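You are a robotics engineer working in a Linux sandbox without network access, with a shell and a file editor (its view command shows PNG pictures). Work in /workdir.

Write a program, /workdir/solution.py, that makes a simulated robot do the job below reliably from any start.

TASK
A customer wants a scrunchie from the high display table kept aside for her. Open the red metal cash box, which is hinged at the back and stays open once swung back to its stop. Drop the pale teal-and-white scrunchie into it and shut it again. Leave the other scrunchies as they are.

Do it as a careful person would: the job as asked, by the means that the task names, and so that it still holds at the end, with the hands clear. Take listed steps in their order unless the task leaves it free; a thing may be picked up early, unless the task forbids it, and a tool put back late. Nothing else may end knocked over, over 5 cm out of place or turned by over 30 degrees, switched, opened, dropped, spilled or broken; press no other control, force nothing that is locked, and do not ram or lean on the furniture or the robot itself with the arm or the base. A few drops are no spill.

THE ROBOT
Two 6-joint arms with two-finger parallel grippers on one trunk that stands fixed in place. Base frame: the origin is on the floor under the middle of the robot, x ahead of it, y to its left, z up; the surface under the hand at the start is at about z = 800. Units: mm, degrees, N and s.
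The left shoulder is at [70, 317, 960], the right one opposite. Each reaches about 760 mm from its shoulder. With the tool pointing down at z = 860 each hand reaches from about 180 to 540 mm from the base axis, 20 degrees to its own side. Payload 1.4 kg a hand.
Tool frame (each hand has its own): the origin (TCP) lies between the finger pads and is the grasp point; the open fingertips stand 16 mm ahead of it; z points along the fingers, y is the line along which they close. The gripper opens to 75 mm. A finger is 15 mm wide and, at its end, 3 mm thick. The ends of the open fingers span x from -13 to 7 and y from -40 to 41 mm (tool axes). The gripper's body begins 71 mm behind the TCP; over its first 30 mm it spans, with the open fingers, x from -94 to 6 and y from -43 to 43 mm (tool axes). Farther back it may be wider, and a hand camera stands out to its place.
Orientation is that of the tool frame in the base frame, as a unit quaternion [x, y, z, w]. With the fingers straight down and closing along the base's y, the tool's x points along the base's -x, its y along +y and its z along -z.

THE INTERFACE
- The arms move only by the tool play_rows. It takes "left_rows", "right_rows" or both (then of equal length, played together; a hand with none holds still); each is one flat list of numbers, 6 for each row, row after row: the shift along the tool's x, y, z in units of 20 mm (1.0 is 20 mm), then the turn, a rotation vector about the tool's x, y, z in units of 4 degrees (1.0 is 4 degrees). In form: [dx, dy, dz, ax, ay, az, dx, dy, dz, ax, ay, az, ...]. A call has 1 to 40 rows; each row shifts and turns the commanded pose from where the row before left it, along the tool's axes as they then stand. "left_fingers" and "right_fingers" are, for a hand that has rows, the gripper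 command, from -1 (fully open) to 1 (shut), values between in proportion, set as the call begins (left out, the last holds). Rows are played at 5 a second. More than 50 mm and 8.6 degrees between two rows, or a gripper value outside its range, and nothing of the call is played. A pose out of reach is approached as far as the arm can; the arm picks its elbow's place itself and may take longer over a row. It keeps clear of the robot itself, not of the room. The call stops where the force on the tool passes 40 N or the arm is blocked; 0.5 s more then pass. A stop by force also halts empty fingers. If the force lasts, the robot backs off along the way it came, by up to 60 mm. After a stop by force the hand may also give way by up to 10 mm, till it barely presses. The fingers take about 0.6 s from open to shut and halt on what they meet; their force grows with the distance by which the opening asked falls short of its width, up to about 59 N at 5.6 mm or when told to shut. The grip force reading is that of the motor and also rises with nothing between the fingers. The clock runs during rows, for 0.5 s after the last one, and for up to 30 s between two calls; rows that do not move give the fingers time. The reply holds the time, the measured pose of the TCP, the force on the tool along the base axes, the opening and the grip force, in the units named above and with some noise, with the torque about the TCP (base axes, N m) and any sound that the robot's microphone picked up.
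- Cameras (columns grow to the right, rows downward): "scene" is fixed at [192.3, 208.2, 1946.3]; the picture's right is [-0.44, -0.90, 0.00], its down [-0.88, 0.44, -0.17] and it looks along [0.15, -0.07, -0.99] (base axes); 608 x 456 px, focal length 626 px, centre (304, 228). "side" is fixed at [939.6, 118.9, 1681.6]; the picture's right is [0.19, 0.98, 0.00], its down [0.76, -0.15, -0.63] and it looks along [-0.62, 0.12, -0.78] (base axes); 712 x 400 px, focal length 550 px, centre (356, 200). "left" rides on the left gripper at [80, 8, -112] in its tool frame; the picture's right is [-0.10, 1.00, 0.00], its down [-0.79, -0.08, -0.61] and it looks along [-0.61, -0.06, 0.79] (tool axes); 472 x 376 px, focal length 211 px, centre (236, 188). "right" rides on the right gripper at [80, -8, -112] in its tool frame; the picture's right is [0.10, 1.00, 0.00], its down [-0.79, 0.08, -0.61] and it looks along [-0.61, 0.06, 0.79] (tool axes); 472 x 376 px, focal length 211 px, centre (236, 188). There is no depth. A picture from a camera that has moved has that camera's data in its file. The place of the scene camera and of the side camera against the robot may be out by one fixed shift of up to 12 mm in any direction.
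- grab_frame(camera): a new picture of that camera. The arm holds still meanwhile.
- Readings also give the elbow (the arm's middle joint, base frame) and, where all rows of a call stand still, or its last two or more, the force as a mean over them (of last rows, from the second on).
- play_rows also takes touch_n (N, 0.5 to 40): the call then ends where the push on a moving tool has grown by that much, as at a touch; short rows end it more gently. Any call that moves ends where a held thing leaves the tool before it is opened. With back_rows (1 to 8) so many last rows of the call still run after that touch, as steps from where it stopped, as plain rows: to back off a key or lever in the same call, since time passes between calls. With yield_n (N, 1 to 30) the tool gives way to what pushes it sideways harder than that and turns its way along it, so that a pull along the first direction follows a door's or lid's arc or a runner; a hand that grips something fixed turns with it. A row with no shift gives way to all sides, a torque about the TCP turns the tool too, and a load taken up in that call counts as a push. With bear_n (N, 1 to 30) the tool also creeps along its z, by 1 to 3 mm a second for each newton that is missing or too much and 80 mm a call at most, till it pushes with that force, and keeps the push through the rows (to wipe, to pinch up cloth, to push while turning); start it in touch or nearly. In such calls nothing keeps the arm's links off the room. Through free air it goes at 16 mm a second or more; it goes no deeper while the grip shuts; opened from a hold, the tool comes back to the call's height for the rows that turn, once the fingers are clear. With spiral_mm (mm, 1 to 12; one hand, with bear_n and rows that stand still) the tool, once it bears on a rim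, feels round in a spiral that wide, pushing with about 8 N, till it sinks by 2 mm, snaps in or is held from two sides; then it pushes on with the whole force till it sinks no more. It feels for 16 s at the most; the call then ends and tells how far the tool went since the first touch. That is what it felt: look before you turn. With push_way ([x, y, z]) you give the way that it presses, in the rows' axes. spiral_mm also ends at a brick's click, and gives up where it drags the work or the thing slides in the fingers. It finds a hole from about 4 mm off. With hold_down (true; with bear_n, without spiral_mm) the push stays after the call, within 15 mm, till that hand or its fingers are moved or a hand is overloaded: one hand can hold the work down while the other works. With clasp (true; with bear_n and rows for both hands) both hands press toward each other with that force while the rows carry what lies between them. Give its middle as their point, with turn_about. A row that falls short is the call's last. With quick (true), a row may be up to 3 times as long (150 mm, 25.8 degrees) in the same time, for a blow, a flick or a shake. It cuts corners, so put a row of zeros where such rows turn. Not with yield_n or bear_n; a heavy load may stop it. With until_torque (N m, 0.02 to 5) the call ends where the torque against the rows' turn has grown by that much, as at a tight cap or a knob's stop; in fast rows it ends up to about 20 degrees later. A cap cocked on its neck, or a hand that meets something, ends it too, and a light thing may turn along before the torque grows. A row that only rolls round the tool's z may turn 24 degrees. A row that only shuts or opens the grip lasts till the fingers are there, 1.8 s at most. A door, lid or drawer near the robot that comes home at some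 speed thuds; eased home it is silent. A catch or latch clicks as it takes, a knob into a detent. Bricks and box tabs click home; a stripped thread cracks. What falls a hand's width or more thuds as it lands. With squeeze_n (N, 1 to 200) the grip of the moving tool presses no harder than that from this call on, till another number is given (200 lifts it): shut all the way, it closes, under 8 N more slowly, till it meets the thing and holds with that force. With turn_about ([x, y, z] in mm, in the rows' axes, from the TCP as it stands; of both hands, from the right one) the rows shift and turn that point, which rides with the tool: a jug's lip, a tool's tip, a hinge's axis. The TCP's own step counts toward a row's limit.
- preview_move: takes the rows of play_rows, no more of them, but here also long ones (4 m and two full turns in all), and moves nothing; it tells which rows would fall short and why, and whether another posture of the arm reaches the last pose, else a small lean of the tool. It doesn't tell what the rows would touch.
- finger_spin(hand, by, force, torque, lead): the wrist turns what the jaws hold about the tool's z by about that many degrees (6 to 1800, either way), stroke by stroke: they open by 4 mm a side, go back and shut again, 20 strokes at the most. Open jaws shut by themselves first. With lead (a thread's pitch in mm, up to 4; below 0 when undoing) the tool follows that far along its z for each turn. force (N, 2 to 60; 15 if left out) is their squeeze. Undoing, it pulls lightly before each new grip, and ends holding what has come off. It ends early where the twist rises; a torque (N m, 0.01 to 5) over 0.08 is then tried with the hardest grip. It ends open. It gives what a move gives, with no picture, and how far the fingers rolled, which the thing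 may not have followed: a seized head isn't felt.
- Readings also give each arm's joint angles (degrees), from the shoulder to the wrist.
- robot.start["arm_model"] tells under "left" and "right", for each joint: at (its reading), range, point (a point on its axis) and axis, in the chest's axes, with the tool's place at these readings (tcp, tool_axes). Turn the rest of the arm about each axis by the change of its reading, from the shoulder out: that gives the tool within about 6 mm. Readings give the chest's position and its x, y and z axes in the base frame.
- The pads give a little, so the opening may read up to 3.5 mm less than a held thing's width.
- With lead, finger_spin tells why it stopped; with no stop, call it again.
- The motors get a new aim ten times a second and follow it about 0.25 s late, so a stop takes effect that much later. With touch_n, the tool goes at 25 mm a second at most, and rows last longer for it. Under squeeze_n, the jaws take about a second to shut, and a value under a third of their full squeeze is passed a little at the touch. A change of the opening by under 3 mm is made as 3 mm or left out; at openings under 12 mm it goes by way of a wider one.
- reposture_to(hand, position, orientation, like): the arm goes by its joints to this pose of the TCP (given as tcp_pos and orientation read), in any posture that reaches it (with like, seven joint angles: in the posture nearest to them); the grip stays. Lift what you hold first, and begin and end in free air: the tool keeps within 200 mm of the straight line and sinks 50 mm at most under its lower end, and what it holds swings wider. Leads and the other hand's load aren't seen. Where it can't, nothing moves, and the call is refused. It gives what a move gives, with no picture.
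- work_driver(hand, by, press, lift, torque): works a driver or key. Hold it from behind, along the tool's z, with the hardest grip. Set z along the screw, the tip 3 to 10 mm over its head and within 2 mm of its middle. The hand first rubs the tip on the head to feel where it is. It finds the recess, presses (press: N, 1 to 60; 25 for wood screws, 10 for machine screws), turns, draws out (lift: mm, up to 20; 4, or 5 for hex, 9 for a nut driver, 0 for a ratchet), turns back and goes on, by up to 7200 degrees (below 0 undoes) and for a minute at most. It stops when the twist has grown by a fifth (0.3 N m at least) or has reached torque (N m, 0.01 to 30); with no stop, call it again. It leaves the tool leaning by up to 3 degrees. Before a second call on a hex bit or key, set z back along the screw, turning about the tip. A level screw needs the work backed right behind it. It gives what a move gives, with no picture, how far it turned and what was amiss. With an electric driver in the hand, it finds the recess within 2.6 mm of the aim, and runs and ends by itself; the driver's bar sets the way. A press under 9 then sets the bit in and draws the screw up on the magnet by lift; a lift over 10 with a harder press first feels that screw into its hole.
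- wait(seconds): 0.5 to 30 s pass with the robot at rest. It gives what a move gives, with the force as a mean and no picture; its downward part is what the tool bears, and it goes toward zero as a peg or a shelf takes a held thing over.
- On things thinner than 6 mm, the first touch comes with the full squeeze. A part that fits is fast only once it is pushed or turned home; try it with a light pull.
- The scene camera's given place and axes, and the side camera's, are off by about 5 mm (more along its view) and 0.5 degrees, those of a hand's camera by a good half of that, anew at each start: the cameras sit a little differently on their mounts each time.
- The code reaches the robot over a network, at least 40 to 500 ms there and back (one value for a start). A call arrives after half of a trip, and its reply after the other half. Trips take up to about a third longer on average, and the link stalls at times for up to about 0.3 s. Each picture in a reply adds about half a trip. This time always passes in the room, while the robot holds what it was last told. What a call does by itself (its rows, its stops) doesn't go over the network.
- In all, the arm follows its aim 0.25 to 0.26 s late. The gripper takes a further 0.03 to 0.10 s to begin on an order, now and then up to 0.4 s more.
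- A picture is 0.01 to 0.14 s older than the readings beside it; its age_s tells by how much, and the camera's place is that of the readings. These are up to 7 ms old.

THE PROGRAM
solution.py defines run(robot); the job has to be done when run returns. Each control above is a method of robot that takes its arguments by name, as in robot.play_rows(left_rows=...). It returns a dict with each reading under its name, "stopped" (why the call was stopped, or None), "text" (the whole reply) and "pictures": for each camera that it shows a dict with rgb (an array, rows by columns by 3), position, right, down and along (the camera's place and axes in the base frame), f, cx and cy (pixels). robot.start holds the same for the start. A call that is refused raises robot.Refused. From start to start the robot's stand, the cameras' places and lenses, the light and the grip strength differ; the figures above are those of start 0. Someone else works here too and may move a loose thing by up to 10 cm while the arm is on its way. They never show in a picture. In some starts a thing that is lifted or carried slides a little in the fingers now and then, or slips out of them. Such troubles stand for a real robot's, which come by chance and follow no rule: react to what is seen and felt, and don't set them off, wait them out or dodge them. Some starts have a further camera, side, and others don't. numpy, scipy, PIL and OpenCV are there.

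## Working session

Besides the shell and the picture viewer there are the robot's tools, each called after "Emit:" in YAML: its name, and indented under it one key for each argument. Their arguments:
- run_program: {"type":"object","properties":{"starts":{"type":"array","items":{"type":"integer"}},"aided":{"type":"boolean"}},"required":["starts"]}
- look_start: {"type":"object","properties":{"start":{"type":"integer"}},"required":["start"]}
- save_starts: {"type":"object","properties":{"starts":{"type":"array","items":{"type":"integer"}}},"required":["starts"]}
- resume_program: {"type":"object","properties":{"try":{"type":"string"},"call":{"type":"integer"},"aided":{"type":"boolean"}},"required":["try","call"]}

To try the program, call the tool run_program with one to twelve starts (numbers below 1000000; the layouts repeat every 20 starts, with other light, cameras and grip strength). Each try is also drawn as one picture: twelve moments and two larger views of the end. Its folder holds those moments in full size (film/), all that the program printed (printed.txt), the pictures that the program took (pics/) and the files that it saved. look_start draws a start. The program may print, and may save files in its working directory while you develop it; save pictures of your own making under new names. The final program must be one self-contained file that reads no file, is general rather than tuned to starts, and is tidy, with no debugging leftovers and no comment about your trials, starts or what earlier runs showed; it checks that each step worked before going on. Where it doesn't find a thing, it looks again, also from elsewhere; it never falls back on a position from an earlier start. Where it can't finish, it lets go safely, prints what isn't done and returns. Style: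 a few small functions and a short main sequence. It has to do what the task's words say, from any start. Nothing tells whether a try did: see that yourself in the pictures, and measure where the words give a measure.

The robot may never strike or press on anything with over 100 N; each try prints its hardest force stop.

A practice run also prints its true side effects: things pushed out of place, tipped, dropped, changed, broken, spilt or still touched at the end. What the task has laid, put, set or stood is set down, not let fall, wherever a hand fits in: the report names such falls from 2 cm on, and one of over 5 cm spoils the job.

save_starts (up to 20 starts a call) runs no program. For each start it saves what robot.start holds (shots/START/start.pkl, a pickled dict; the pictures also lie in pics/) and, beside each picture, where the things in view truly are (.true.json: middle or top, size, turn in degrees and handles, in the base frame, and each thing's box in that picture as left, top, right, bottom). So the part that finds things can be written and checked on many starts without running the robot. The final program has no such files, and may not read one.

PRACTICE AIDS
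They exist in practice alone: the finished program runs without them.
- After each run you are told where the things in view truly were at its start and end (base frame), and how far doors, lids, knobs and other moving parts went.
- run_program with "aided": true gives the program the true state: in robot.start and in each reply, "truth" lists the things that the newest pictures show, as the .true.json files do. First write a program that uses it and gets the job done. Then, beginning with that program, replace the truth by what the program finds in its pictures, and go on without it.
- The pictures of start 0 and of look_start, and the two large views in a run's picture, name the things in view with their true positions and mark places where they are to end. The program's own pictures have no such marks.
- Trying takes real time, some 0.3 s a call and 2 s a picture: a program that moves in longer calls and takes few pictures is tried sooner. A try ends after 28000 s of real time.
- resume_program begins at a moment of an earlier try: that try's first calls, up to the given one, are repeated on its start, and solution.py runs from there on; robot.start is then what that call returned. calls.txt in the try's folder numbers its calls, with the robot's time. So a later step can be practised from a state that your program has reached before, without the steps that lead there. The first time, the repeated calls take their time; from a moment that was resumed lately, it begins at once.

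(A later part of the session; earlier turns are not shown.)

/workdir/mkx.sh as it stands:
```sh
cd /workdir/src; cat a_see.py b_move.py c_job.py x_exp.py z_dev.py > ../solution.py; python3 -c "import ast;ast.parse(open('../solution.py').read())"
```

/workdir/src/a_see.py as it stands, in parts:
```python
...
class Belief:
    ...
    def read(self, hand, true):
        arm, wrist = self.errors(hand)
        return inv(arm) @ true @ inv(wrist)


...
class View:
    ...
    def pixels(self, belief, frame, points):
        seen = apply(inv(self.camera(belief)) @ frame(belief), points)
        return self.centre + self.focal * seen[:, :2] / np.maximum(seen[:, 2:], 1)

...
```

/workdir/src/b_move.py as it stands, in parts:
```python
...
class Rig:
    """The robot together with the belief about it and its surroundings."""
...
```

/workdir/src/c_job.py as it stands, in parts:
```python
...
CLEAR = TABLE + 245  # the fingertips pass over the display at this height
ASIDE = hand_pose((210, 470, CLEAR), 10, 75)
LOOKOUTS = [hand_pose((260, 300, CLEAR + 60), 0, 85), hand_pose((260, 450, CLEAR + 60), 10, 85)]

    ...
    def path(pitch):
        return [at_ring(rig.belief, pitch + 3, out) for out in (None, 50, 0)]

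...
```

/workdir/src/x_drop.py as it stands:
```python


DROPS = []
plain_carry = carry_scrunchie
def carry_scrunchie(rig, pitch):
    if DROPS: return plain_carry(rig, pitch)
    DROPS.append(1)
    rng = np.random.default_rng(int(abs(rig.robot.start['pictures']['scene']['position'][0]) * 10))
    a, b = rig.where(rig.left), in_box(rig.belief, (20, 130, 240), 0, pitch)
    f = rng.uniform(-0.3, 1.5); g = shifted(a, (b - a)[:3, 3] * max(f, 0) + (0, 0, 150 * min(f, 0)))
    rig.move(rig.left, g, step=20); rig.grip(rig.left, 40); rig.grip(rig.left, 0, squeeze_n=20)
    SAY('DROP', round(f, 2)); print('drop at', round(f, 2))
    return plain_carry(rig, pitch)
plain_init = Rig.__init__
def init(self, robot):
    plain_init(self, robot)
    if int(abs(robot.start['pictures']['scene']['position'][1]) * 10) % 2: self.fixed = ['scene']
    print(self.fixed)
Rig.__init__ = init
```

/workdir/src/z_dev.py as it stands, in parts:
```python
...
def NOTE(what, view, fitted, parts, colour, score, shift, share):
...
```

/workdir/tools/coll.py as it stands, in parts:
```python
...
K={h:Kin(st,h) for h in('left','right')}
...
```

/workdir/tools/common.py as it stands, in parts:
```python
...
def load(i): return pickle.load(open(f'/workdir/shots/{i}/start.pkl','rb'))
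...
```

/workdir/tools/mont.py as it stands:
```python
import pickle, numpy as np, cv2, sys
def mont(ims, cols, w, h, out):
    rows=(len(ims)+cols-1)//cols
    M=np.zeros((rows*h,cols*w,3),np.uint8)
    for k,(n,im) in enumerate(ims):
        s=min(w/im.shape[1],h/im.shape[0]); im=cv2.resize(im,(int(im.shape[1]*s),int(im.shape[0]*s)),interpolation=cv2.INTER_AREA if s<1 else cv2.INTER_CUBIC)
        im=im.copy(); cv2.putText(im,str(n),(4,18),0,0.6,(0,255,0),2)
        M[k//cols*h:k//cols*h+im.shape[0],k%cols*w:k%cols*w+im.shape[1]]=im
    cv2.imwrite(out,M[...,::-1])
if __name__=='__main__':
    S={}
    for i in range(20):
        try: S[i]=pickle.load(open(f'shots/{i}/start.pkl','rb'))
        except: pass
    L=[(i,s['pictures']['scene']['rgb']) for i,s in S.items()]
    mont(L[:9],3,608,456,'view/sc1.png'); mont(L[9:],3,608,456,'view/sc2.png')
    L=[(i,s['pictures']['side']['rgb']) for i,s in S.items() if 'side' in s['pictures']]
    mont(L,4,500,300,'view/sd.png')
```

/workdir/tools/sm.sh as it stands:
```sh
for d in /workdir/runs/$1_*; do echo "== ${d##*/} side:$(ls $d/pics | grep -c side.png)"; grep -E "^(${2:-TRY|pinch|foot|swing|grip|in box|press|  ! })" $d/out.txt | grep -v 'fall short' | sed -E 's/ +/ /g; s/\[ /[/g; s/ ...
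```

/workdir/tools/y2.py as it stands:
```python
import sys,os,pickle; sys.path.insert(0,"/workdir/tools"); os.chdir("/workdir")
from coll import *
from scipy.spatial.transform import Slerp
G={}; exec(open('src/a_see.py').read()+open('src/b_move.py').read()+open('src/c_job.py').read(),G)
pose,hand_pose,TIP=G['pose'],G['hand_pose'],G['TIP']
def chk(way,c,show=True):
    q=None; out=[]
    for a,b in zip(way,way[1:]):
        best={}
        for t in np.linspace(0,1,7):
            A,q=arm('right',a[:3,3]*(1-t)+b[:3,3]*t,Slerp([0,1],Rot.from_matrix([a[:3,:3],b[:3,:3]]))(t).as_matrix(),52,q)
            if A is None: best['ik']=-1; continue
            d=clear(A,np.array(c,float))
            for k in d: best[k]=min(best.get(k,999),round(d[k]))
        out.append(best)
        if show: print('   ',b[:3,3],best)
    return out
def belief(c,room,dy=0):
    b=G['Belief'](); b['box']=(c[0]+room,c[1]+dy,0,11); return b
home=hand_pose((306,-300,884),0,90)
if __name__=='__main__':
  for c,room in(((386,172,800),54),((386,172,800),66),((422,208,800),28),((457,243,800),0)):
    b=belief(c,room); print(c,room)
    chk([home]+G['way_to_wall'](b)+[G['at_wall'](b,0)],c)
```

```bash
cd /workdir && cp src/c_job.py src/c_job_v14.py && cp src/b_move.py src/b_move_v14.py && cp src/a_see.py src/a_see_v14.py; sh tools/sm.sh 058 "TRY|pinch|stem3|swing|grip|in box|press|restate|  ! " 100; for s in 0 36; do grep -B8 -A4 "passed its limit" runs/058_start$s/out.txt | grep -v "^foot\|^  fit" | cut -c1-200; done
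```

```text
== 058_start0 side:3
 ! 2 left hand OOR: row 9 (row 9: joint 4 at its end (1 is at the shoulder); short by 7.0 mm and 0.0|TRY open the cash box|restate left [0. -0.1 -1.1] [-0.1 0.1 0. ]|pinch 69.8 [-84.8 -0.3 55.5]|stem3 25 l [-90.5 -0. 53.1] F[-4.8 1.4 -6.7] w69.8 h1p59 box [56.6 0. 23. ] -2.0 9 lid 0.0| ! 54 stopped in row 3 (right hand): the force on the tool passed its limit at 40 N (the readings ar|restate right [5. -2.4 -1.8] [-1.2 -0.3 -0.6]|swing 70 64 l [121.5 4.3 218.5] F[-2.4 3. 1.7] w69.6 box [0.2 1. 1. ] 0.0 0 lid 103.5|restate left [9.6 0.6 -1.4] [-0.2 -3.4 -1.3]|TRY put the teal scrunchie into it|grip 18.5|in box 0.086 0.001|TRY shut the cash box| ! 121 heard: click|
== 058_start10 side:3
 ! 2 left hand OOR: row 8 (row 8: joint 4 at its end (1 is at the shoulder); short by 6.0 mm and 0.0|TRY open the cash box|restate left [1.3 -0.8 -0.5] [-0. 0.1 -0.1]|pinch 69.8 [-87.3 0.8 56. ]| ! 37 stopped in row 39 (left hand): the held thing left the tool; the commanded pose is now the mea|swing 64 52 l [124.2 1.2 216.9] F[-4. 0.4 -1.7] w16.0 box [0. 0. 2.] 0.0 1 lid 105.0|restate left [-0.1 0.3 0. ] [0. 0. 0.]|TRY put the teal scrunchie into it|grip 18.3|in box 0.170 0.001|TRY shut the cash box| ! 86 heard: click|
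== 058_start16 side:3
 ! 2 left hand OOR: row 10 (row 10: joint 4 at its end (1 is at the shoulder); short by 15.0 mm and |TRY open the cash box|restate left [1.9 -0.6 0.7] [0.1 -0.1 -0. ]|pinch 69.5 [-82.6 -0.2 57.1]|stem3 25 l [-89.7 0.1 53.7] F[-4.9 2.5 -4.9] w69.7 h0p59 box [24.9 -1.6 15.4] -1.0 8 lid 0.1|swing 64 58 l [128.4 5.4 220. ] F[-7.7 5.1 -3.7] w69.6 box [10.8 -2. 1. ] 1.0 0 lid 102.8|TRY put the teal scrunchie into it|grip 19.6|in box 0.184 0.001|TRY shut the cash box| ! 103 heard: click|
== 058_start3 side:3
 ! 2 left hand OOR: row 10 (row 10: joint 4 at its end (1 is at the shoulder); short by 10.0 mm and |TRY open the cash box|restate left [0.5 -1. -0.5] [-0.5 -0.2 -0.2]|pinch 69.8 [-84.9 0.1 54.3]|stem3 25 l [-90.7 0. 53.1] F[-4. 1.8 -6.8] w69.8 h3p60 box [55.7 -0.2 23.7] -1.0 10 lid 0.1|swing 70 64 l [126.6 6.9 217.3] F[-2.4 1.8 -1.3] w69.6 box [-4.1 -0.2 1. ] 1.0 0 lid 104.6|TRY put the teal scrunchie into it|grip 23.3|in box 0.191 0.001|TRY shut the cash box| ! 101 heard: click|
== 058_start36 side:3
 ! 2 left hand OOR: row 10 (row 10: joint 4 at its end (1 is at the shoulder); short by 15.0 mm and |TRY open the cash box|restate left [1.9 -1.1 1. ] [0.1 -0.1 -0.1]|pinch 69.6 [-87. 0.7 55.7]|stem3 25 l [-91.2 -0. 53.4] F[-5.6 1.5 -5.2] w69.8 h-0p59 box [20.2 -1.9 17. ] -1.0 9 lid 0.1| ! 54 stopped in row 3 (right hand): the force on the tool passed its limit at 40 N (the readings ar|restate right [9.4 -4.4 -6.6] [-2.5 -0.9 -1.2]| ! 72 stopped in row 39 (left hand): the held thing left the tool; the commanded pose is now the mea|swing 64 58 l [103.9 1.1 199.2] F[6.4 -3. 4.3] w41.3 box [-3.5 -2.4 1. ] 2.0 0 lid 105.0|restate left [-1.2 1.2 -1.2] [-0.1 0.2 -0.1]|TRY put the teal scrunchie into it|grip 19.7|in box 0.167 0.001|TRY shut the cash box| ! 120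 heard: click|
== 058_start46 side:3
 ! 2 left hand OOR: row 9 (row 9: joint 4 at its end (1 is at the shoulder); short by 7.0 mm and 0.0|TRY open the cash box|restate left [0.4 -0.9 -0.5] [-0. -0. 0.]|pinch 69.8 [-86.6 0.5 55.7]|stem3 25 l [-91.7 0.2 53.2] F[-5.2 1.8 -5.6] w69.8 h2p60 box [64.5 0.9 24.9] -2.0 10 lid 0.1|swing 70 64 l [122.4 4.6 220.9] F[-5.8 3.3 -2.7] w69.8 box [8.6 2.4 1. ] 1.0 0 lid 103.1|TRY put the teal scrunchie into it|grip 22.0|in box 0.168 0.001|TRY shut the cash box| ! 114 heard: click|
pull 23 13.5 94  l [-92.6  -0.   54.6] F[ 24.3  -0.7 -10.2] w69.8 h-1p58 r [-69.5   5.4  15.9] F[-21.2  -2.9   7.1] w50.6 h23p13 box [53.7  1.2 31.4] -1.0 9 lid 0.1
pull 23 14.8 94  l [-92.8  -1.4  56.7] F[23.1 -0.2 -9.7] w69.8 h-1p57 r [-68.5   5.3  14. ] F[-21.1  -2.8   6.8] w50.6 h23p13 box [52.9  0.  37.2] -1.0 9 lid 0.1
pull 23 15.1 94  l [-93.1  -0.2  56.6] F[22.7  0.6 -9.3] w69.8 h-1p55 r [-66.6   6.8  10.2] F[-21.2  -2.7   6.5] w50.6 h23p11 box [50.6  0.3 43.6] -1.0 8 lid 0.1
pull 23 15.4 94  l [-93.7   0.3  57.6] F[23.   0.1 -8.7] w69.8 h-1p54 r [-64.1   6.9   6.5] F[-21.6  -2.7   5.6] w50.6 h23p9 box [47.5  0.2 51. ] -1.0 8 lid 0.2
  ! 54 stopped in row 3 (right hand): the force on the tool passed its limit at 40 N (the readings are from
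pull 23 15.7 0  l [-91.3  -0.2  67.4] F[20.6 -0.5 -5.1] w69.8 h-0p49 r [-56.7   4.7  10.5] F[-19.8  -2.7   4.4] w52.1 h22p6 box [47.8  0.6 16.8] -1.0 0 lid 21.2
pull end  l [-91.4  -0.1  67.5] F[ 2.4 -0.5 -1.5] w69.8 h-0p49 r [-55.9   3.5   9. ] F[-0.2 -0.9  0. ] w52.1 h22p6 box [47.8  0.6 16.8] -1.0 0 lid 21.1
restate right [ 5.  -2.4 -1.8] [-1.2 -0.3 -0.6]
pull 23 14.8 114  l [-91.8  -0.8  54.5] F[ 24.7   1.3 -11.3] w69.6 h-1p57 r [-63.9   1.7  14.3] F[-22.   -3.9   7.7] w50.6 h22p11 box [17.3 -2.7 21.6] 0.0 12 lid 0.2
pull 23 16.1 114  l [-92.   -0.1  55.9] F[ 22.2   0.2 -11.4] w69.6 h-2p56 r [-63.6   2.5  12.5] F[-21.8  -3.8   7.3] w50.9 h22p10 box [16.3 -2.7 24.8] 0.0 13 lid 0.2
pull 23 16.4 114  l [-93.2  -0.7  56.1] F[ 23.   1. -10.] w69.6 h-2p54 r [-62.6   2.7   9.5] F[-22.4  -3.9   6.7] w50.9 h22p9 box [15.1 -3.8 30.2] 0.0 12 lid 0.2
pull 23 16.7 114  l [-95.5   0.9  55.8] F[23.1  0.3 -9. ] w69.6 h-1p53 r [-60.    3.4   6.1] F[-21.8  -3.6   5.7] w50.6 h22p7 box [12.  -2.8 38.3] -1.0 10 lid 0.2
  ! 54 stopped in row 3 (right hand): the force on the tool passed its limit at 40 N (the readings are from
pull 23 17.0 0  l [-96.5  -1.2  69.3] F[16.6  1.1 -3.4] w69.8 h-2p49 r [-51.5   0.6  14.9] F[-25.1  -7.1   7.6] w52.1 h22p5 box [12.1 -0.1  5.3] 1.0 0 lid 21.8
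pull end  l [-96.8  -1.1  69.1] F[ 3.5  0.9 -2. ] w69.6 h-2p49 r [-50.4  -0.8  12.2] F[-1.8 -1.2  0.5] w52.1 h22p5 box [12.1 -0.1  5.3] 1.0 0 lid 21.8
restate right [ 9.4 -4.4 -6.6] [-2.5 -0.9 -1.2]
```

```bash
cd /workdir/tools && python3 - <<'E'
from y2 import *
print(K['left'].rng)
for p in [((210,470,1045),10,75),((210,470,1045),10,68),((210,470,1045),10,65),((200,460,1045),10,70),((260,300,1105),0,85),((260,450,1105),10,85),((260,300,1085),0,70),((240,420,1085),10,68),((240,320,1065),0,72),((220,420,1060),20,72)]:
    g=hand_pose(*p); q,e=K['left'].ik(g[:3,3],g[:3,:3]); print(p,q,round(e,1))
E
```

```text
[[-148.  173.]
 [ -88.  118.]
 [   2.  175.]
 [ -88.   88.]
 [   2.  178.]
 [-118.  118.]]
((210, 470, 1045), 10, 75) [-49. -11.  99.  81.  81. -38.] 0.0
((210, 470, 1045), 10, 68) [-52. -16. 103.  76.  75. -40.] 0.0
((210, 470, 1045), 10, 65) [-54. -18. 105.  75.  73. -41.] 0.0
((200, 460, 1045), 10, 70) [-52. -17. 104.  79.  77. -40.] 0.0
((260, 300, 1105), 0, 85) [  0. -12.  91.  88.  90.   0.] 38.0
((260, 450, 1105), 10, 85) [-34.  -2.  82.  88.  89. -23.] 35.0
((260, 300, 1085), 0, 70) [  0. -19.  95.  84.  90.   0.] 0.0
((240, 420, 1085), 10, 68) [-36. -16.  94.  83.  80. -25.] 0.0
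((240, 320, 1065), 0, 72) [ -7. -23. 102.  83.  88.  -6.] 0.0
((220, 420, 1060), 20, 72) [-38. -19. 101.  81.  85. -17.] 0.0
```

```bash
cd /workdir && python3 - <<'E'
s=open('src/c_job.py').read()
s=s.replace("LOOKOUTS = [hand_pose((260, 300, CLEAR + 60), 0, 85), hand_pose((260, 450, CLEAR + 60), 10, 85)]","LOOKOUTS = [hand_pose((250, 260, CLEAR + 15), 0, 72), hand_pose((260, 420, CLEAR + 15), 15, 72)]")
open('src/c_job.py','w').write(s)
E
cat > src/x_exp.py <<'E'


plain_init = Rig.__init__
def init(self, robot):
    plain_init(self, robot)
    self.fixed = []
Rig.__init__ = init
plain_lower = lower_lid
def lower_lid(rig):
    plain_lower(rig); rig.clicked = False
E
sh mkx.sh
```

```text
(no output)
```

Emit:
run_program:
  starts: [10,2,3]
  aided: true

```text
start 10: the program ran to its end; ended at 86 s after 54 calls; force stops 0; side effects: float box lid was changed; picture: runs/059_start10/film.png
truly, at the start (base frame, mm): scrunchie middle [497.0, 473.0, 971.0], turned -10.0 degrees; cash box middle [457.0, 243.0, 826.0], turned -79.0 degrees; shoe riser middle [515.0, -407.0, 828.0], turned 100.0 degrees; sneaker middle [516.0, -412.0, 904.0], turned 94.0 degrees; zip pouch middle [503.0, -165.0, 857.0], turned 100.0 degrees; sneaker middle [656.0, -400.0, 848.0], turned 92.0 degrees; scrunchie middle [458.0, 502.0, 943.0], turned -110.0 degrees; scrunchie middle [489.0, 601.0, 943.0], turned -160.0 degrees; sweater on a hanger middle [156.0, 942.0, 941.0], turned 86.0 degrees; sweater on a hanger middle [111.0, 945.0, 941.0], turned 86.0 degrees; quilted handbag middle [484.0, 25.0, 880.0], turned 100.0 degrees; visor middle [689.0, -121.0, 836.0], turned 96.0 degrees; pedestal tray middle [521.0, 534.0, 873.0], turned 100.0 degrees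; woven shoulder bag middle [436.0, 11.0, 1072.0], turned 100.0 degrees; sweater on a hanger middle [65.0, 949.0, 941.0], turned 86.0 degrees; scrunchie middle [526.0, 563.0, 971.0], turned -60.0 degrees
truly, at the end (base frame, mm): scrunchie middle [497.0, 473.0, 971.0], turned -10.0 degrees; cash box middle [455.0, 242.0, 827.0], turned -79.0 degrees; shoe riser middle [515.0, -407.0, 828.0], turned 100.0 degrees; sneaker middle [516.0, -412.0, 904.0], turned 94.0 degrees; zip pouch middle [503.0, -165.0, 857.0], turned 100.0 degrees; scrunchie middle [458.0, 502.0, 943.0], turned -110.0 degrees; sneaker middle [656.0, -400.0, 848.0], turned 92.0 degrees; scrunchie middle [489.0, 601.0, 943.0], turned -160.0 degrees; scrunchie middle [526.0, 563.0, 971.0], turned -60.0 degrees; quilted handbag middle [484.0, 25.0, 880.0], turned 100.0 degrees; visor middle [689.0, -121.0, 836.0], turned 96.0 degrees; pedestal tray middle [521.0, 534.0, 873.0], turned 100.0 degrees; woven shoulder bag middle [436.0, 11.0, 1072.0], turned 100.0 degrees; scrunchie middle [558.0, 469.0, 943.0], turned 100.0 degrees; scrunchie middle [585.0, 565.0, 943.0], turned 150.0 degrees; buckle sandal middle [766.0, -423.0, 834.0], turned 112.0 degrees
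truly, parts that move: cash box lid turns from 0 (shut) to 105 (open) degrees: -0 at the start, -0 to 105 on the way, 105 at the end
Stopped: the teal scrunchie was not found
Not done: put the teal scrunchie into it, shut the cash box

start 2: the program ran to its end; ended at 237 s after 126 calls; force stops 0; side effects: none; picture: runs/059_start2/film.png
truly, at the start (base frame, mm): scrunchie middle [461.0, 438.0, 971.0], turned -10.0 degrees; cash box middle [422.0, 208.0, 826.0], turned -79.0 degrees; zip pouch middle [467.0, -201.0, 857.0], turned 100.0 degrees; shoe riser middle [479.0, -443.0, 828.0], turned 100.0 degrees; sneaker middle [480.0, -448.0, 904.0], turned 94.0 degrees; scrunchie middle [423.0, 467.0, 943.0], turned -110.0 degrees; scrunchie middle [454.0, 566.0, 943.0], turned -160.0 degrees; quilted handbag middle [449.0, -10.0, 880.0], turned 100.0 degrees; woven shoulder bag middle [401.0, -24.0, 1072.0], turned 100.0 degrees; pedestal tray middle [486.0, 498.0, 873.0], turned 100.0 degrees; scrunchie middle [491.0, 528.0, 971.0], turned -60.0 degrees; sneaker middle [620.0, -436.0, 848.0], turned 92.0 degrees; sweater on a hanger middle [121.0, 907.0, 941.0], turned 86.0 degrees; visor middle [654.0, -157.0, 836.0], turned 96.0 degrees; sweater on a hanger middle [75.0, 910.0, 941.0], turned 86.0 degrees; scrunchie middle [523.0, 434.0, 943.0], turned 100.0 degrees
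truly, at the end (base frame, mm): scrunchie middle [432.0, 214.0, 817.0], turned -12.0 degrees; cash box middle [432.0, 208.0, 827.0], turned -79.0 degrees; scrunchie middle [422.0, 467.0, 943.0], turned -110.0 degrees; scrunchie middle [454.0, 566.0, 943.0], turned -160.0 degrees; scrunchie middle [491.0, 528.0, 971.0], turned -60.0 degrees; zip pouch middle [467.0, -201.0, 857.0], turned 100.0 degrees; pedestal tray middle [486.0, 498.0, 873.0], turned 100.0 degrees; woven shoulder bag middle [401.0, -24.0, 1072.0], turned 100.0 degrees; scrunchie middle [525.0, 432.0, 943.0], turned 100.0 degrees; sneaker middle [480.0, -448.0, 904.0], turned 94.0 degrees; shoe riser middle [479.0, -443.0, 828.0], turned 100.0 degrees; scrunchie middle [550.0, 530.0, 943.0], turned 150.0 degrees; quilted handbag middle [449.0, -13.0, 880.0], turned 101.0 degrees; cash box lid middle [429.0, 208.0, 876.0], turned to -0.0 degrees (shut 0.0, open 105.0)
truly, parts that move: cash box lid turns from 0 (shut) to 105 (open) degrees: -0 at the start, -0 to 105 on the way, -0 at the end
Done.

start 3: the program ran to its end; ended at 217 s after 115 calls; force stops 0; side effects: none; picture: runs/059_start3/film.png
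truly, at the start (base frame, mm): scrunchie middle [426.0, 403.0, 971.0], turned -10.0 degrees; cash box middle [386.0, 172.0, 826.0], turned -79.0 degrees; zip pouch middle [432.0, -236.0, 857.0], turned 100.0 degrees; shoe riser middle [444.0, -478.0, 828.0], turned 100.0 degrees; sneaker middle [445.0, -483.0, 904.0], turned 94.0 degrees; scrunchie middle [387.0, 432.0, 943.0], turned -110.0 degrees; scrunchie middle [418.0, 531.0, 943.0], turned -160.0 degrees; quilted handbag middle [414.0, -46.0, 880.0], turned 100.0 degrees; woven shoulder bag middle [365.0, -59.0, 1072.0], turned 100.0 degrees; pedestal tray middle [451.0, 463.0, 873.0], turned 100.0 degrees; scrunchie middle [456.0, 492.0, 971.0], turned -60.0 degrees; visor middle [618.0, -192.0, 836.0], turned 96.0 degrees; sneaker middle [585.0, -471.0, 848.0], turned 92.0 degrees; scrunchie middle [488.0, 398.0, 943.0], turned 100.0 degrees; scrunchie middle [514.0, 495.0, 943.0], turned 150.0 degrees; sweater on a hanger middle [85.0, 871.0, 941.0], turned 86.0 degrees
truly, at the end (base frame, mm): scrunchie middle [379.0, 173.0, 817.0], turned -12.0 degrees; cash box middle [379.0, 166.0, 827.0], turned -78.0 degrees; scrunchie middle [387.0, 434.0, 943.0], turned -110.0 degrees; scrunchie middle [418.0, 531.0, 943.0], turned -160.0 degrees; scrunchie middle [457.0, 497.0, 971.0], turned -59.0 degrees; zip pouch middle [432.0, -236.0, 857.0], turned 100.0 degrees; woven shoulder bag middle [365.0, -59.0, 1072.0], turned 100.0 degrees; pedestal tray middle [451.0, 463.0, 873.0], turned 100.0 degrees; scrunchie middle [488.0, 399.0, 943.0], turned 100.0 degrees; scrunchie middle [514.0, 495.0, 943.0], turned 150.0 degrees; quilted handbag middle [416.0, -51.0, 880.0], turned 100.0 degrees; sneaker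 middle [445.0, -483.0, 904.0], turned 94.0 degrees; shoe riser middle [444.0, -478.0, 828.0], turned 100.0 degrees; cash box lid middle [377.0, 165.0, 876.0], turned to -0.0 degrees (shut 0.0, open 105.0); trucker cap middle [414.0, -24.0, 1292.0], turned 110.0 degrees; visor middle [618.0, -192.0, 836.0], turned 96.0 degrees
truly, parts that move: cash box lid turns from 0 (shut) to 105 (open) degrees: -0 at the start, -0 to 105 on the way, -0 at the end
Done.
```

```bash
cd /workdir && grep " scr " runs/059_start10/out.txt | cut -c1-150; for s in 2 3; do echo; grep " scr " runs/059_start$s/out.txt | head -5| cut -c1-150; grep "press" runs/059_start$s/out.txt | cut -c1-150; done; python3 - <<'E'
import sys,glob,cv2; sys.path.insert(0,'tools')
from mont import mont
f=sorted(glob.glob('runs/059_start10/fit*.jpg'))[-2:]
mont([(x[-10:],cv2.imread(x)[...,::-1]) for x in f],2,700,560,'view/a.png')
E
```

```text
  fit7 scr left 0.20 [172 104] sh 0.00 [1.] lean [0. 0.]/1 err [148.3  -0.7 -92.9]
  fit8 scr left 0.25 [172 140] sh 0.00 [1.] lean [0. 0.]/1 err [ 136.3   32.5 -110.3]

  fit8 scr left 0.40 [160  92] sh 0.00 [1.] lean [0. 0.]/1 err [174.   43.1 -94.9]
  fit9 scr left 1.08 [-128  -64] sh 0.00 [1.] lean [0. 0.]/1 err [ 47.1 -54.5 -46.2]
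  fit10 scr left 0.64 [72 32] sh 0.00 [1.] lean [0. 0.]/1 err [-18.1 -10.5  30.6]
  fit11 scr left 0.80 0.93 0.91 0.83 0.61 0.72 0.45 0.91 sh 0.93 [3.8] lean [ 0.  -0.6]/1 err [ 0.9 -3.4  7.1]
  fit12 scr left 0.79 0.93 sh 0.93 [3.7] lean [-0.2 -0.9]/1 err [-0.  -3.1  7.7]
press 5  l [-56.4   2.1  86.1] F[0.2 0.2 8.4] w0.0 box [ 9.8 -2.   1. ] 0.0 0 lid -0.0
press 10  l [-56.6   2.7  85.7] F[ 0.2 -0.4 13.6] w0.0 box [ 9.8 -2.   1. ] 0.0 0 lid -0.0
press 15  l [-56.5   3.   84.9] F[-3.9  1.  17. ] w0.0 box [ 9.8 -2.   1. ] 0.0 0 lid -0.0
press 20  l [-57.    3.   84.5] F[ 0.2 -0.3 22.1] w0.0 box [ 9.8 -2.   1. ] 0.0 0 lid -0.0
press 25  l [-59.6   4.7  79.8] F[ 0.4  0.5 23.5] w0.0 box [ 9.8 -2.   1. ] 0.0 0 lid -0.0

  fit8 scr left 0.26 [140  88] sh 0.00 [1.] lean [0. 0.]/1 err [199.9  74.9 -96.8]
  fit9 scr left 0.49 [116 100] sh 0.00 [1.] lean [0. 0.]/1 err [ 173.8   -7.5 -124.1]
  fit10 scr left 0.80 [ 12 -48] sh 0.00 [1.] lean [0. 0.]/1 err [ 62.8  10.4 -74.9]
  fit11 scr left 0.87 [16 48] sh 0.00 [1.] lean [0. 0.]/1 err [  2.4   9.8 -10.6]
  fit12 scr left 0.87 0.97 0.93 0.84 0.42 0.94 0.97 0.97 sh 0.97 [1.] lean [-0.3  0.2]/1 err [-3.4  6.4 14.9]
press 5  l [-57.6   0.7  81.9] F[-0.2 -0.6  5.5] w0.0 box [-8.2 -4.3  1. ] 1.0 0 lid -0.0
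press 10  l [-58.2   0.6  81.3] F[ 0.3  0.2 10.1] w0.0 box [-8.2 -4.3  1. ] 1.0 0 lid -0.0
press 15  l [-58.2   1.2  80.5] F[-0.4  0.4 14.4] w0.0 box [-8.2 -4.3  1. ] 1.0 0 lid -0.0
press 20  l [-59.1   1.1  80.1] F[ 0.5  1.1 18.6] w0.0 box [-8.2 -4.3  1. ] 1.0 0 lid -0.0
press 25  l [-60.8   2.3  78.2] F[ 0.1  1.3 23.4] w0.0 box [-8.2 -4.3  1. ] 1.0 0 lid -0.0
```

View /workdir/view/a.png

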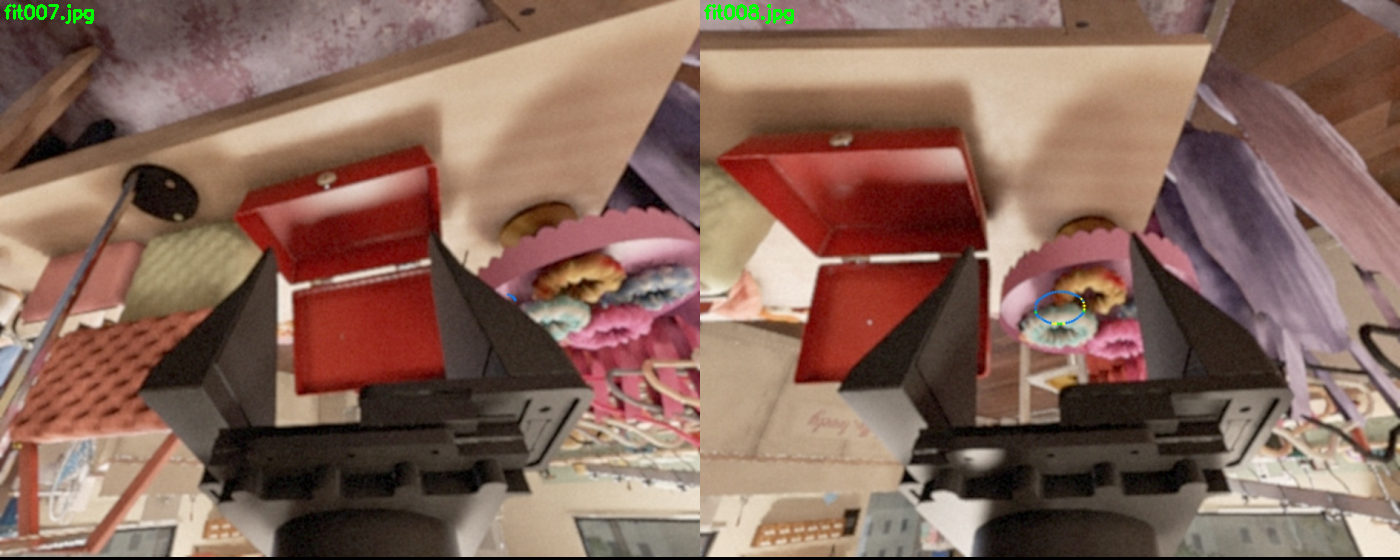

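```bash
cd /workdir/tools && python3 - <<'E'
from y2 import *
for p in [((360,420,1060),15,65),((350,420,1060),15,68),((340,400,1060),15,70),((380,440,1060),15,62),((330,230,1060),0,70),((330,230,1060),0,66)]:
    g=hand_pose(*p); q,e=K['left'].ik(g[:3,3],g[:3,:3]); print(p,q,round(e,1))
E
cd /workdir; cat > tools/z4.py <<'E'
import pickle,glob,numpy as np,os
G={'__name__':'m'}; exec(open('src/a_see.py').read()+open('src/b_move.py').read()+open('src/c_job.py').read(),G)
np.set_printoptions(precision=0,suppress=True)
last={}
G.update(NOTE=lambda what,view,fitted,parts,colour,score,shift,share:last.update(score=score,f=fitted))
seen=set()
for d in sorted(glob.glob('runs/05[0-8]_*'))[::-1]:
    s=d.split('start')[1]
    if s in seen or not os.path.exists(d+'/log.pkl'): continue
    L=pickle.load(open(d+'/log.pkl','rb'))
    c=np.array(eval(s) if 0 else 0)
    pics=[(n,r['pictures'][n]) for r in L[1:] for n in r.get('pictures',{}) if n in('scene','side') and 'time' not in r]
    sc=[i for i,(n,p) in enumerate(pics) if n=='scene']
    if len(sc)<2: continue
    seen.add(s); o=[]
    for n,p in pics[sc[1]:sc[1]+2]:
        if n=='scene' and o: break
        v=G['View'](n,p); G['spot_scrunchie'](v,G['scrunchie_guesses'](G['Belief']()),400)
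        px=v.pixels(last['f'],G['Belief'].scrunchie,[(0,0,0)])[0]
        e=min(np.linalg.norm(v.pixels(G['Belief'](),lambda b:np.eye(4),[c])[0]-px) for c in((426,403,971),(461,438,971),(497,473,971)))
        o.append(f"{n} {last['score']:.2f} e{e:.0f}")
    print(s,*o,end=' | ',flush=True)
E
python3 tools/z4.py
```

```text
((360, 420, 1060), 15, 65) [-22.   0.  87.  68.  87.  -7.] 0.0
((350, 420, 1060), 15, 68) [-23.   1.  85.  72.  87.  -7.] 0.0
((340, 400, 1060), 15, 70) [-20.  -1.  87.  74.  88.  -5.] 0.0
((380, 440, 1060), 15, 62) [-25.   3.  85.  65.  85.  -9.] 0.0
((330, 230, 1060), 0, 70) [15. -4. 90. 75. 95. 15.] 0.0
((330, 230, 1060), 0, 66) [16. -8. 94. 71. 96. 15.] 0.0
46 scene 0.85 e6 side 0.91 e11 | 36 scene 0.95 e19 side 0.92 e11 | 3 scene 0.94 e10 side 0.88 e5 | 16 scene 0.91 e3 side 0.84 e2 | 10 scene 1.04 e9 side 0.89 e11 | 0 scene 1.03 e10 side 0.76 e3 | 5 scene 0.92 e4 | 47 scene 0.82 e5 side 0.76 e6 | 42 scene 0.94 e11 | 4 scene 0.82 e3 | 2 scene 1.07 e8 side 0.99 e3 | 1 scene 0.76 e7 | 48 scene 0.98 e4 side 0.93 e5 | 45 scene 0.78 e7 side 0.87 e2 | 44 scene 1.03 e15 side 0.89 e10 | 41 scene 0.96 e15 side 0.64 e3 | 34 scene 1.00 e16 side 0.90 e11 | 33 scene 0.90 e1 side 0.88 e7 | 31 scene 0.70 e7 side 1.12 e5 | 30 scene 0.88 e2 side 0.91 e12 | 32 scene 0.85 e9 side 0.91 e11 | 27 scene 0.90 e10 side 0.57 e8 | 26 scene 0.95 e7 side 0.89 e13 | 25 scene 0.92 e14 side 0.99 e5 | 20 scene 1.03 e4 side 0.82 e10 | 24 scene 1.06 e20 side 0.81 e10 | 22 scene 1.06 e11 side 0.89 e4 | 21 scene 0.95 e11 side 0.61 e9 | 19 scene 1.03 e3 side 0.89 e3 | 18 scene 0.99 e4 side 0.81 e1 | 17 scene 1.05 e13 side 0.95 e10 | 9 scene 1.02 e2 side 1.03 e3 | 8 scene 0.97 e5 side 0.17 e12 | 14 scene 0.91 e11 side 0.94 e9 | 13 scene 0.88 e3 side 0.86 e3 | 11 scene 0.89 e7 side 0.73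 e4 | 
```

```bash
cd /workdir && python3 - <<'E'
s=open('src/c_job.py').read()
s=s.replace("LOOKOUTS = [hand_pose((250, 260, CLEAR + 15), 0, 72), hand_pose((260, 420, CLEAR + 15), 15, 72)]","""LOOKOUTS = [hand_pose((250, 260, CLEAR + 15), 0, 72), hand_pose((260, 420, CLEAR + 15), 15, 72),
            hand_pose((360, 430, CLEAR + 15), 15, 65)]""")
open('src/c_job.py','w').write(s)
E
cp src/x_drop.py src/x_exp.py; sh mkx.sh; cat runs/056_start*/printed.txt | tr '\n' ' '
```

```text
['scene', 'side'] drop at 1.14 Not done: put the teal scrunchie into it, shut the cash box ['scene'] drop at 1.25 Done. ['scene', 'side'] drop at 0.34 Done. ['scene', 'side'] drop at -0.2 Not done: shut the cash box ['scene'] drop at 0.12 Done. ['scene'] drop at -0.08 Done. ['scene', 'side'] drop at 0.48 Done. ['scene'] drop at 0.31 Done. 
```

Emit:
run_program:
  starts: [0,7,8,9,13,14]
  aided: true

```text
start 0: the program ran to its end; ended at 293 s after 206 calls; force stops 0; side effects: float box lid was changed; scrunchie was dropped, not set down; picture: runs/060_start0/film.png
truly, at the start (base frame, mm): scrunchie middle [426.0, 403.0, 971.0], turned -10.0 degrees; cash box middle [386.0, 172.0, 826.0], turned -79.0 degrees; zip pouch middle [432.0, -236.0, 857.0], turned 100.0 degrees; shoe riser middle [444.0, -478.0, 828.0], turned 100.0 degrees; sneaker middle [445.0, -483.0, 904.0], turned 94.0 degrees; scrunchie middle [387.0, 432.0, 943.0], turned -110.0 degrees; scrunchie middle [418.0, 531.0, 943.0], turned -160.0 degrees; quilted handbag middle [414.0, -46.0, 880.0], turned 100.0 degrees; woven shoulder bag middle [365.0, -59.0, 1072.0], turned 100.0 degrees; pedestal tray middle [451.0, 463.0, 873.0], turned 100.0 degrees; scrunchie middle [456.0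, 492.0, 971.0], turned -60.0 degrees; visor middle [618.0, -192.0, 836.0], turned 96.0 degrees; sneaker middle [585.0, -471.0, 848.0], turned 92.0 degrees; sweater on a hanger middle [85.0, 871.0, 941.0], turned 86.0 degrees; sweater on a hanger middle [40.0, 875.0, 941.0], turned 86.0 degrees; scrunchie middle [488.0, 398.0, 943.0], turned 100.0 degrees
truly, at the end (base frame, mm): scrunchie middle [284.0, 377.0, 813.0], turned -118.0 degrees; cash box middle [395.0, 176.0, 827.0], turned -78.0 degrees; scrunchie middle [413.0, 444.0, 943.0], turned -108.0 degrees; woven shoulder bag middle [365.0, -59.0, 1072.0], turned 100.0 degrees; scrunchie middle [440.0, 544.0, 943.0], turned -158.0 degrees; zip pouch middle [432.0, -236.0, 857.0], turned 100.0 degrees; scrunchie middle [479.0, 507.0, 971.0], turned -58.0 degrees; pedestal tray middle [475.0, 478.0, 873.0], turned 102.0 degrees; scrunchie middle [515.0, 414.0, 943.0], turned 102.0 degrees; quilted handbag middle [414.0, -46.0, 880.0], turned 100.0 degrees; sneaker middle [445.0, -483.0, 904.0], turned 94.0 degrees; scrunchie middle [537.0, 512.0, 943.0], turned 152.0 degrees; shoe riser middle [444.0, -478.0, 828.0], turned 100.0 degrees; trucker cap middle [414.0, -24.0, 1292.0], turned 110.0 degrees; cash box lid middle [522.0, 204.0, 934.0], turned to 105.0 degrees (shut 0.0, open 105.0); sweater on a hanger middle [85.0, 871.0, 941.0], turned 86.0 degrees
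truly, parts that move: cash box lid turns from 0 (shut) to 105 (open) degrees: -0 at the start, -0 to 105 on the way, 105 at the end
['scene', 'side']
drop at 1.14
Not done: put the teal scrunchie into it, shut the cash box

start 7: the program ran to its end; ended at 217 s after 137 calls; force stops 0; side effects: float box lid was changed; picture: runs/060_start7/film.png
truly, at the start (base frame, mm): scrunchie middle [497.0, 473.0, 971.0], turned -10.0 degrees; cash box middle [457.0, 243.0, 826.0], turned -79.0 degrees; shoe riser middle [515.0, -407.0, 828.0], turned 100.0 degrees; sneaker middle [516.0, -412.0, 904.0], turned 94.0 degrees; zip pouch middle [503.0, -165.0, 857.0], turned 100.0 degrees; sneaker middle [656.0, -400.0, 848.0], turned 92.0 degrees; scrunchie middle [458.0, 502.0, 943.0], turned -110.0 degrees; scrunchie middle [489.0, 601.0, 943.0], turned -160.0 degrees; sweater on a hanger middle [156.0, 942.0, 941.0], turned 86.0 degrees; sweater on a hanger middle [111.0, 945.0, 941.0], turned 86.0 degrees; quilted handbag middle [484.0, 25.0, 880.0], turned 100.0 degrees; visor middle [689.0, -121.0, 836.0], turned 96.0 degrees; pedestal tray middle [521.0, 534.0, 873.0], turned 100.0 degrees; woven shoulder bag middle [436.0, 11.0, 1072.0], turned 100.0 degrees; scrunchie middle [526.0, 563.0, 971.0], turned -60.0 degrees; sweater on a hanger middle [65.0, 949.0, 941.0], turned 86.0 degrees
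truly, at the end (base frame, mm): scrunchie middle [472.0, 424.0, 957.0], turned -5.0 degrees; cash box middle [457.0, 242.0, 827.0], turned -78.0 degrees; scrunchie middle [456.0, 513.0, 943.0], turned -113.0 degrees; scrunchie middle [489.0, 601.0, 943.0], turned -160.0 degrees; scrunchie middle [526.0, 563.0, 971.0], turned -60.0 degrees; zip pouch middle [503.0, -165.0, 857.0], turned 100.0 degrees; pedestal tray middle [521.0, 534.0, 873.0], turned 100.0 degrees; sneaker middle [516.0, -412.0, 904.0], turned 94.0 degrees; scrunchie middle [559.0, 469.0, 943.0], turned 100.0 degrees; shoe riser middle [515.0, -407.0, 828.0], turned 100.0 degrees; woven shoulder bag middle [436.0, 11.0, 1072.0], turned 100.0 degrees; scrunchie middle [585.0, 565.0, 943.0], turned 150.0 degrees; quilted handbag middle [485.0, 24.0, 880.0], turned 100.0 degrees; cash box lid middle [584.0, 270.0, 934.0], turned to 105.0 degrees (shut 0.0, open 105.0)
truly, parts that move: cash box lid turns from 0 (shut) to 105 (open) degrees: -0 at the start, -0 to 105 on the way, 105 at the end
['scene']
drop at 0.59
Not done: put the teal scrunchie into it, shut the cash box

start 8: the program ran to its end; ended at 242 s after 155 calls; force stops 0; side effects: float box lid was changed; scrunchie was dropped, not set down; picture: runs/060_start8/film.png
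truly, at the start (base frame, mm): scrunchie middle [461.0, 438.0, 971.0], turned -10.0 degrees; cash box middle [422.0, 208.0, 826.0], turned -79.0 degrees; zip pouch middle [467.0, -201.0, 857.0], turned 100.0 degrees; shoe riser middle [479.0, -443.0, 828.0], turned 100.0 degrees; sneaker middle [480.0, -448.0, 904.0], turned 94.0 degrees; scrunchie middle [423.0, 467.0, 943.0], turned -110.0 degrees; scrunchie middle [454.0, 566.0, 943.0], turned -160.0 degrees; quilted handbag middle [449.0, -10.0, 880.0], turned 100.0 degrees; woven shoulder bag middle [401.0, -24.0, 1072.0], turned 100.0 degrees; pedestal tray middle [486.0, 498.0, 873.0], turned 100.0 degrees; scrunchie middle [491.0, 528.0, 971.0], turned -60.0 degrees; sneaker middle [620.0, -436.0, 848.0], turned 92.0 degrees; visor middle [654.0, -157.0, 836.0], turned 96.0 degrees; sweater on a hanger middle [121.0, 907.0, 941.0], turned 86.0 degrees; scrunchie middle [523.0, 434.0, 943.0], turned 100.0 degrees; scrunchie middle [550.0, 530.0, 943.0], turned 150.0 degrees
truly, at the end (base frame, mm): scrunchie middle [340.0, 407.0, 813.0], turned 159.0 degrees; cash box middle [429.0, 208.0, 827.0], turned -77.0 degrees; scrunchie middle [423.0, 467.0, 943.0], turned -110.0 degrees; scrunchie middle [454.0, 566.0, 943.0], turned -160.0 degrees; scrunchie middle [491.0, 528.0, 971.0], turned -60.0 degrees; zip pouch middle [467.0, -201.0, 857.0], turned 100.0 degrees; pedestal tray middle [486.0, 498.0, 873.0], turned 100.0 degrees; woven shoulder bag middle [401.0, -24.0, 1072.0], turned 100.0 degrees; scrunchie middle [523.0, 434.0, 943.0], turned 100.0 degrees; sneaker middle [480.0, -448.0, 904.0], turned 94.0 degrees; shoe riser middle [479.0, -443.0, 828.0], turned 100.0 degrees; scrunchie middle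 [550.0, 530.0, 943.0], turned 150.0 degrees; quilted handbag middle [449.0, -12.0, 880.0], turned 100.0 degrees; cash box lid middle [556.0, 237.0, 934.0], turned to 105.0 degrees (shut 0.0, open 105.0)
truly, parts that move: cash box lid turns from 0 (shut) to 105 (open) degrees: -0 at the start, -0 to 105 on the way, 105 at the end
['scene']
drop at 0.84
Not done: put the teal scrunchie into it, shut the cash box

start 9: the program ran to its end; ended at 316 s after 160 calls; force stops 0; side effects: none; picture: runs/060_start9/film.png
truly, at the start (base frame, mm): scrunchie middle [426.0, 403.0, 971.0], turned -10.0 degrees; cash box middle [386.0, 172.0, 826.0], turned -79.0 degrees; zip pouch middle [432.0, -236.0, 857.0], turned 100.0 degrees; shoe riser middle [444.0, -478.0, 828.0], turned 100.0 degrees; sneaker middle [445.0, -483.0, 904.0], turned 94.0 degrees; scrunchie middle [387.0, 432.0, 943.0], turned -110.0 degrees; scrunchie middle [418.0, 531.0, 943.0], turned -160.0 degrees; quilted handbag middle [414.0, -46.0, 880.0], turned 100.0 degrees; woven shoulder bag middle [365.0, -59.0, 1072.0], turned 100.0 degrees; pedestal tray middle [451.0, 463.0, 873.0], turned 100.0 degrees; scrunchie middle [456.0, 492.0, 971.0], turned -60.0 degrees; visor middle [618.0, -192.0, 836.0], turned 96.0 degrees; sneaker middle [585.0, -471.0, 848.0], turned 92.0 degrees; sweater on a hanger middle [85.0, 871.0, 941.0], turned 86.0 degrees; scrunchie middle [488.0, 398.0, 943.0], turned 100.0 degrees; scrunchie middle [514.0, 495.0, 943.0], turned 150.0 degrees
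truly, at the end (base frame, mm): scrunchie middle [400.0, 167.0, 817.0], turned 19.0 degrees; cash box middle [396.0, 176.0, 826.0], turned -78.0 degrees; scrunchie middle [386.0, 439.0, 943.0], turned -111.0 degrees; scrunchie middle [418.0, 531.0, 943.0], turned -160.0 degrees; scrunchie middle [456.0, 492.0, 971.0], turned -60.0 degrees; zip pouch middle [432.0, -236.0, 857.0], turned 100.0 degrees; woven shoulder bag middle [365.0, -59.0, 1072.0], turned 100.0 degrees; pedestal tray middle [451.0, 463.0, 873.0], turned 100.0 degrees; scrunchie middle [488.0, 399.0, 943.0], turned 100.0 degrees; scrunchie middle [514.0, 495.0, 943.0], turned 150.0 degrees; quilted handbag middle [414.0, -46.0, 880.0], turned 100.0 degrees; sneaker middle [445.0, -483.0, 904.0], turned 94.0 degrees; shoe riser middle [444.0, -478.0, 828.0], turned 100.0 degrees; cash box lid middle [394.0, 175.0, 876.0], turned to -0.0 degrees (shut 0.0, open 105.0); trucker cap middle [414.0, -24.0, 1292.0], turned 110.0 degrees; visor middle [618.0, -192.0, 836.0], turned 96.0 degrees
truly, parts that move: cash box lid turns from 0 (shut) to 105 (open) degrees: -0 at the start, -0 to 105 on the way, -0 at the end
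['scene', 'side']
drop at 0.84
Done.

start 13: the program ran to its end; ended at 288 s after 150 calls; force stops 0; side effects: float box lid was changed; picture: runs/060_start13/film.png
truly, at the start (base frame, mm): scrunchie middle [461.0, 438.0, 971.0], turned -10.0 degrees; cash box middle [422.0, 208.0, 826.0], turned -79.0 degrees; zip pouch middle [467.0, -201.0, 857.0], turned 100.0 degrees; shoe riser middle [479.0, -443.0, 828.0], turned 100.0 degrees; sneaker middle [480.0, -448.0, 904.0], turned 94.0 degrees; scrunchie middle [423.0, 467.0, 943.0], turned -110.0 degrees; scrunchie middle [454.0, 566.0, 943.0], turned -160.0 degrees; pedestal tray middle [486.0, 498.0, 873.0], turned 100.0 degrees; quilted handbag middle [449.0, -10.0, 880.0], turned 100.0 degrees; woven shoulder bag middle [401.0, -24.0, 1072.0], turned 100.0 degrees; scrunchie middle [491.0, 528.0, 971.0], turned -60.0 degrees; sneaker middle [620.0, -436.0, 848.0], turned 92.0 degrees; visor middle [654.0, -157.0, 836.0], turned 96.0 degrees; scrunchie middle [523.0, 434.0, 943.0], turned 100.0 degrees; sweater on a hanger middle [121.0, 907.0, 941.0], turned 86.0 degrees; scrunchie middle [550.0, 530.0, 943.0], turned 150.0 degrees
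truly, at the end (base frame, mm): scrunchie middle [435.0, 310.0, 843.0], turned -45.0 degrees; cash box middle [431.0, 209.0, 827.0], turned -80.0 degrees; scrunchie middle [422.0, 467.0, 943.0], turned -110.0 degrees; scrunchie middle [454.0, 566.0, 943.0], turned -160.0 degrees; scrunchie middle [491.0, 528.0, 971.0], turned -60.0 degrees; zip pouch middle [467.0, -201.0, 857.0], turned 100.0 degrees; pedestal tray middle [486.0, 498.0, 873.0], turned 100.0 degrees; woven shoulder bag middle [401.0, -24.0, 1072.0], turned 100.0 degrees; scrunchie middle [524.0, 433.0, 943.0], turned 100.0 degrees; sneaker middle [480.0, -448.0, 904.0], turned 94.0 degrees; shoe riser middle [479.0, -443.0, 828.0], turned 100.0 degrees; scrunchie middle [550.0, 530.0, 943.0], turned 150.0 degrees; quilted handbag middle [449.0, -12.0, 880.0], turned 100.0 degrees; cash box lid middle [559.0, 233.0, 934.0], turned to 105.0 degrees (shut 0.0, open 105.0)
truly, parts that move: cash box lid turns from 0 (shut) to 105 (open) degrees: -0 at the start, -0 to 105 on the way, 105 at the end
['scene']
drop at 1.45
Not done: put the teal scrunchie into it, shut the cash box

start 14: the program ran to its end; ended at 214 s after 121 calls; force stops 0; side effects: cake stand was pushed out of place; picture: runs/060_start14/film.png
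truly, at the start (base frame, mm): scrunchie middle [497.0, 473.0, 971.0], turned -10.0 degrees; cash box middle [457.0, 243.0, 826.0], turned -79.0 degrees; shoe riser middle [515.0, -407.0, 828.0], turned 100.0 degrees; sneaker middle [516.0, -412.0, 904.0], turned 94.0 degrees; zip pouch middle [503.0, -165.0, 857.0], turned 100.0 degrees; sneaker middle [656.0, -400.0, 848.0], turned 92.0 degrees; scrunchie middle [458.0, 502.0, 943.0], turned -110.0 degrees; scrunchie middle [489.0, 601.0, 943.0], turned -160.0 degrees; sweater on a hanger middle [156.0, 942.0, 941.0], turned 86.0 degrees; sweater on a hanger middle [111.0, 945.0, 941.0], turned 86.0 degrees; quilted handbag middle [484.0, 25.0, 880.0], turned 100.0 degrees; visor middle [689.0, -121.0, 836.0], turned 96.0 degrees; sweater on a hanger middle [65.0, 949.0, 941.0], turned 86.0 degrees; woven shoulder bag middle [436.0, 11.0, 1072.0], turned 100.0 degrees; pedestal tray middle [521.0, 534.0, 873.0], turned 100.0 degrees; scrunchie middle [526.0, 563.0, 971.0], turned -60.0 degrees
truly, at the end (base frame, mm): scrunchie middle [454.0, 258.0, 819.0], turned 7.0 degrees; cash box middle [456.0, 243.0, 827.0], turned -79.0 degrees; shoe riser middle [515.0, -407.0, 828.0], turned 100.0 degrees; sneaker middle [516.0, -412.0, 904.0], turned 94.0 degrees; zip pouch middle [503.0, -165.0, 857.0], turned 100.0 degrees; sneaker middle [656.0, -400.0, 848.0], turned 92.0 degrees; scrunchie middle [510.0, 526.0, 943.0], turned -102.0 degrees; quilted handbag middle [484.0, 25.0, 880.0], turned 100.0 degrees; visor middle [689.0, -121.0, 836.0], turned 96.0 degrees; woven shoulder bag middle [436.0, 11.0, 1072.0], turned 100.0 degrees; scrunchie middle [527.0, 629.0, 943.0], turned -152.0 degrees; cash box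 lid middle [454.0, 243.0, 876.0], turned to -0.0 degrees (shut 0.0, open 105.0); scrunchie middle [569.0, 596.0, 971.0], turned -52.0 degrees; pedestal tray middle [569.0, 567.0, 873.0], turned 108.0 degrees; buckle sandal middle [766.0, -423.0, 834.0], turned 112.0 degrees; scrunchie middle [615.0, 508.0, 943.0], turned 108.0 degrees
truly, parts that move: cash box lid turns from 0 (shut) to 105 (open) degrees: -0 at the start, -0 to 105 on the way, -0 at the end
['scene']
drop at 1.34
Done.
```

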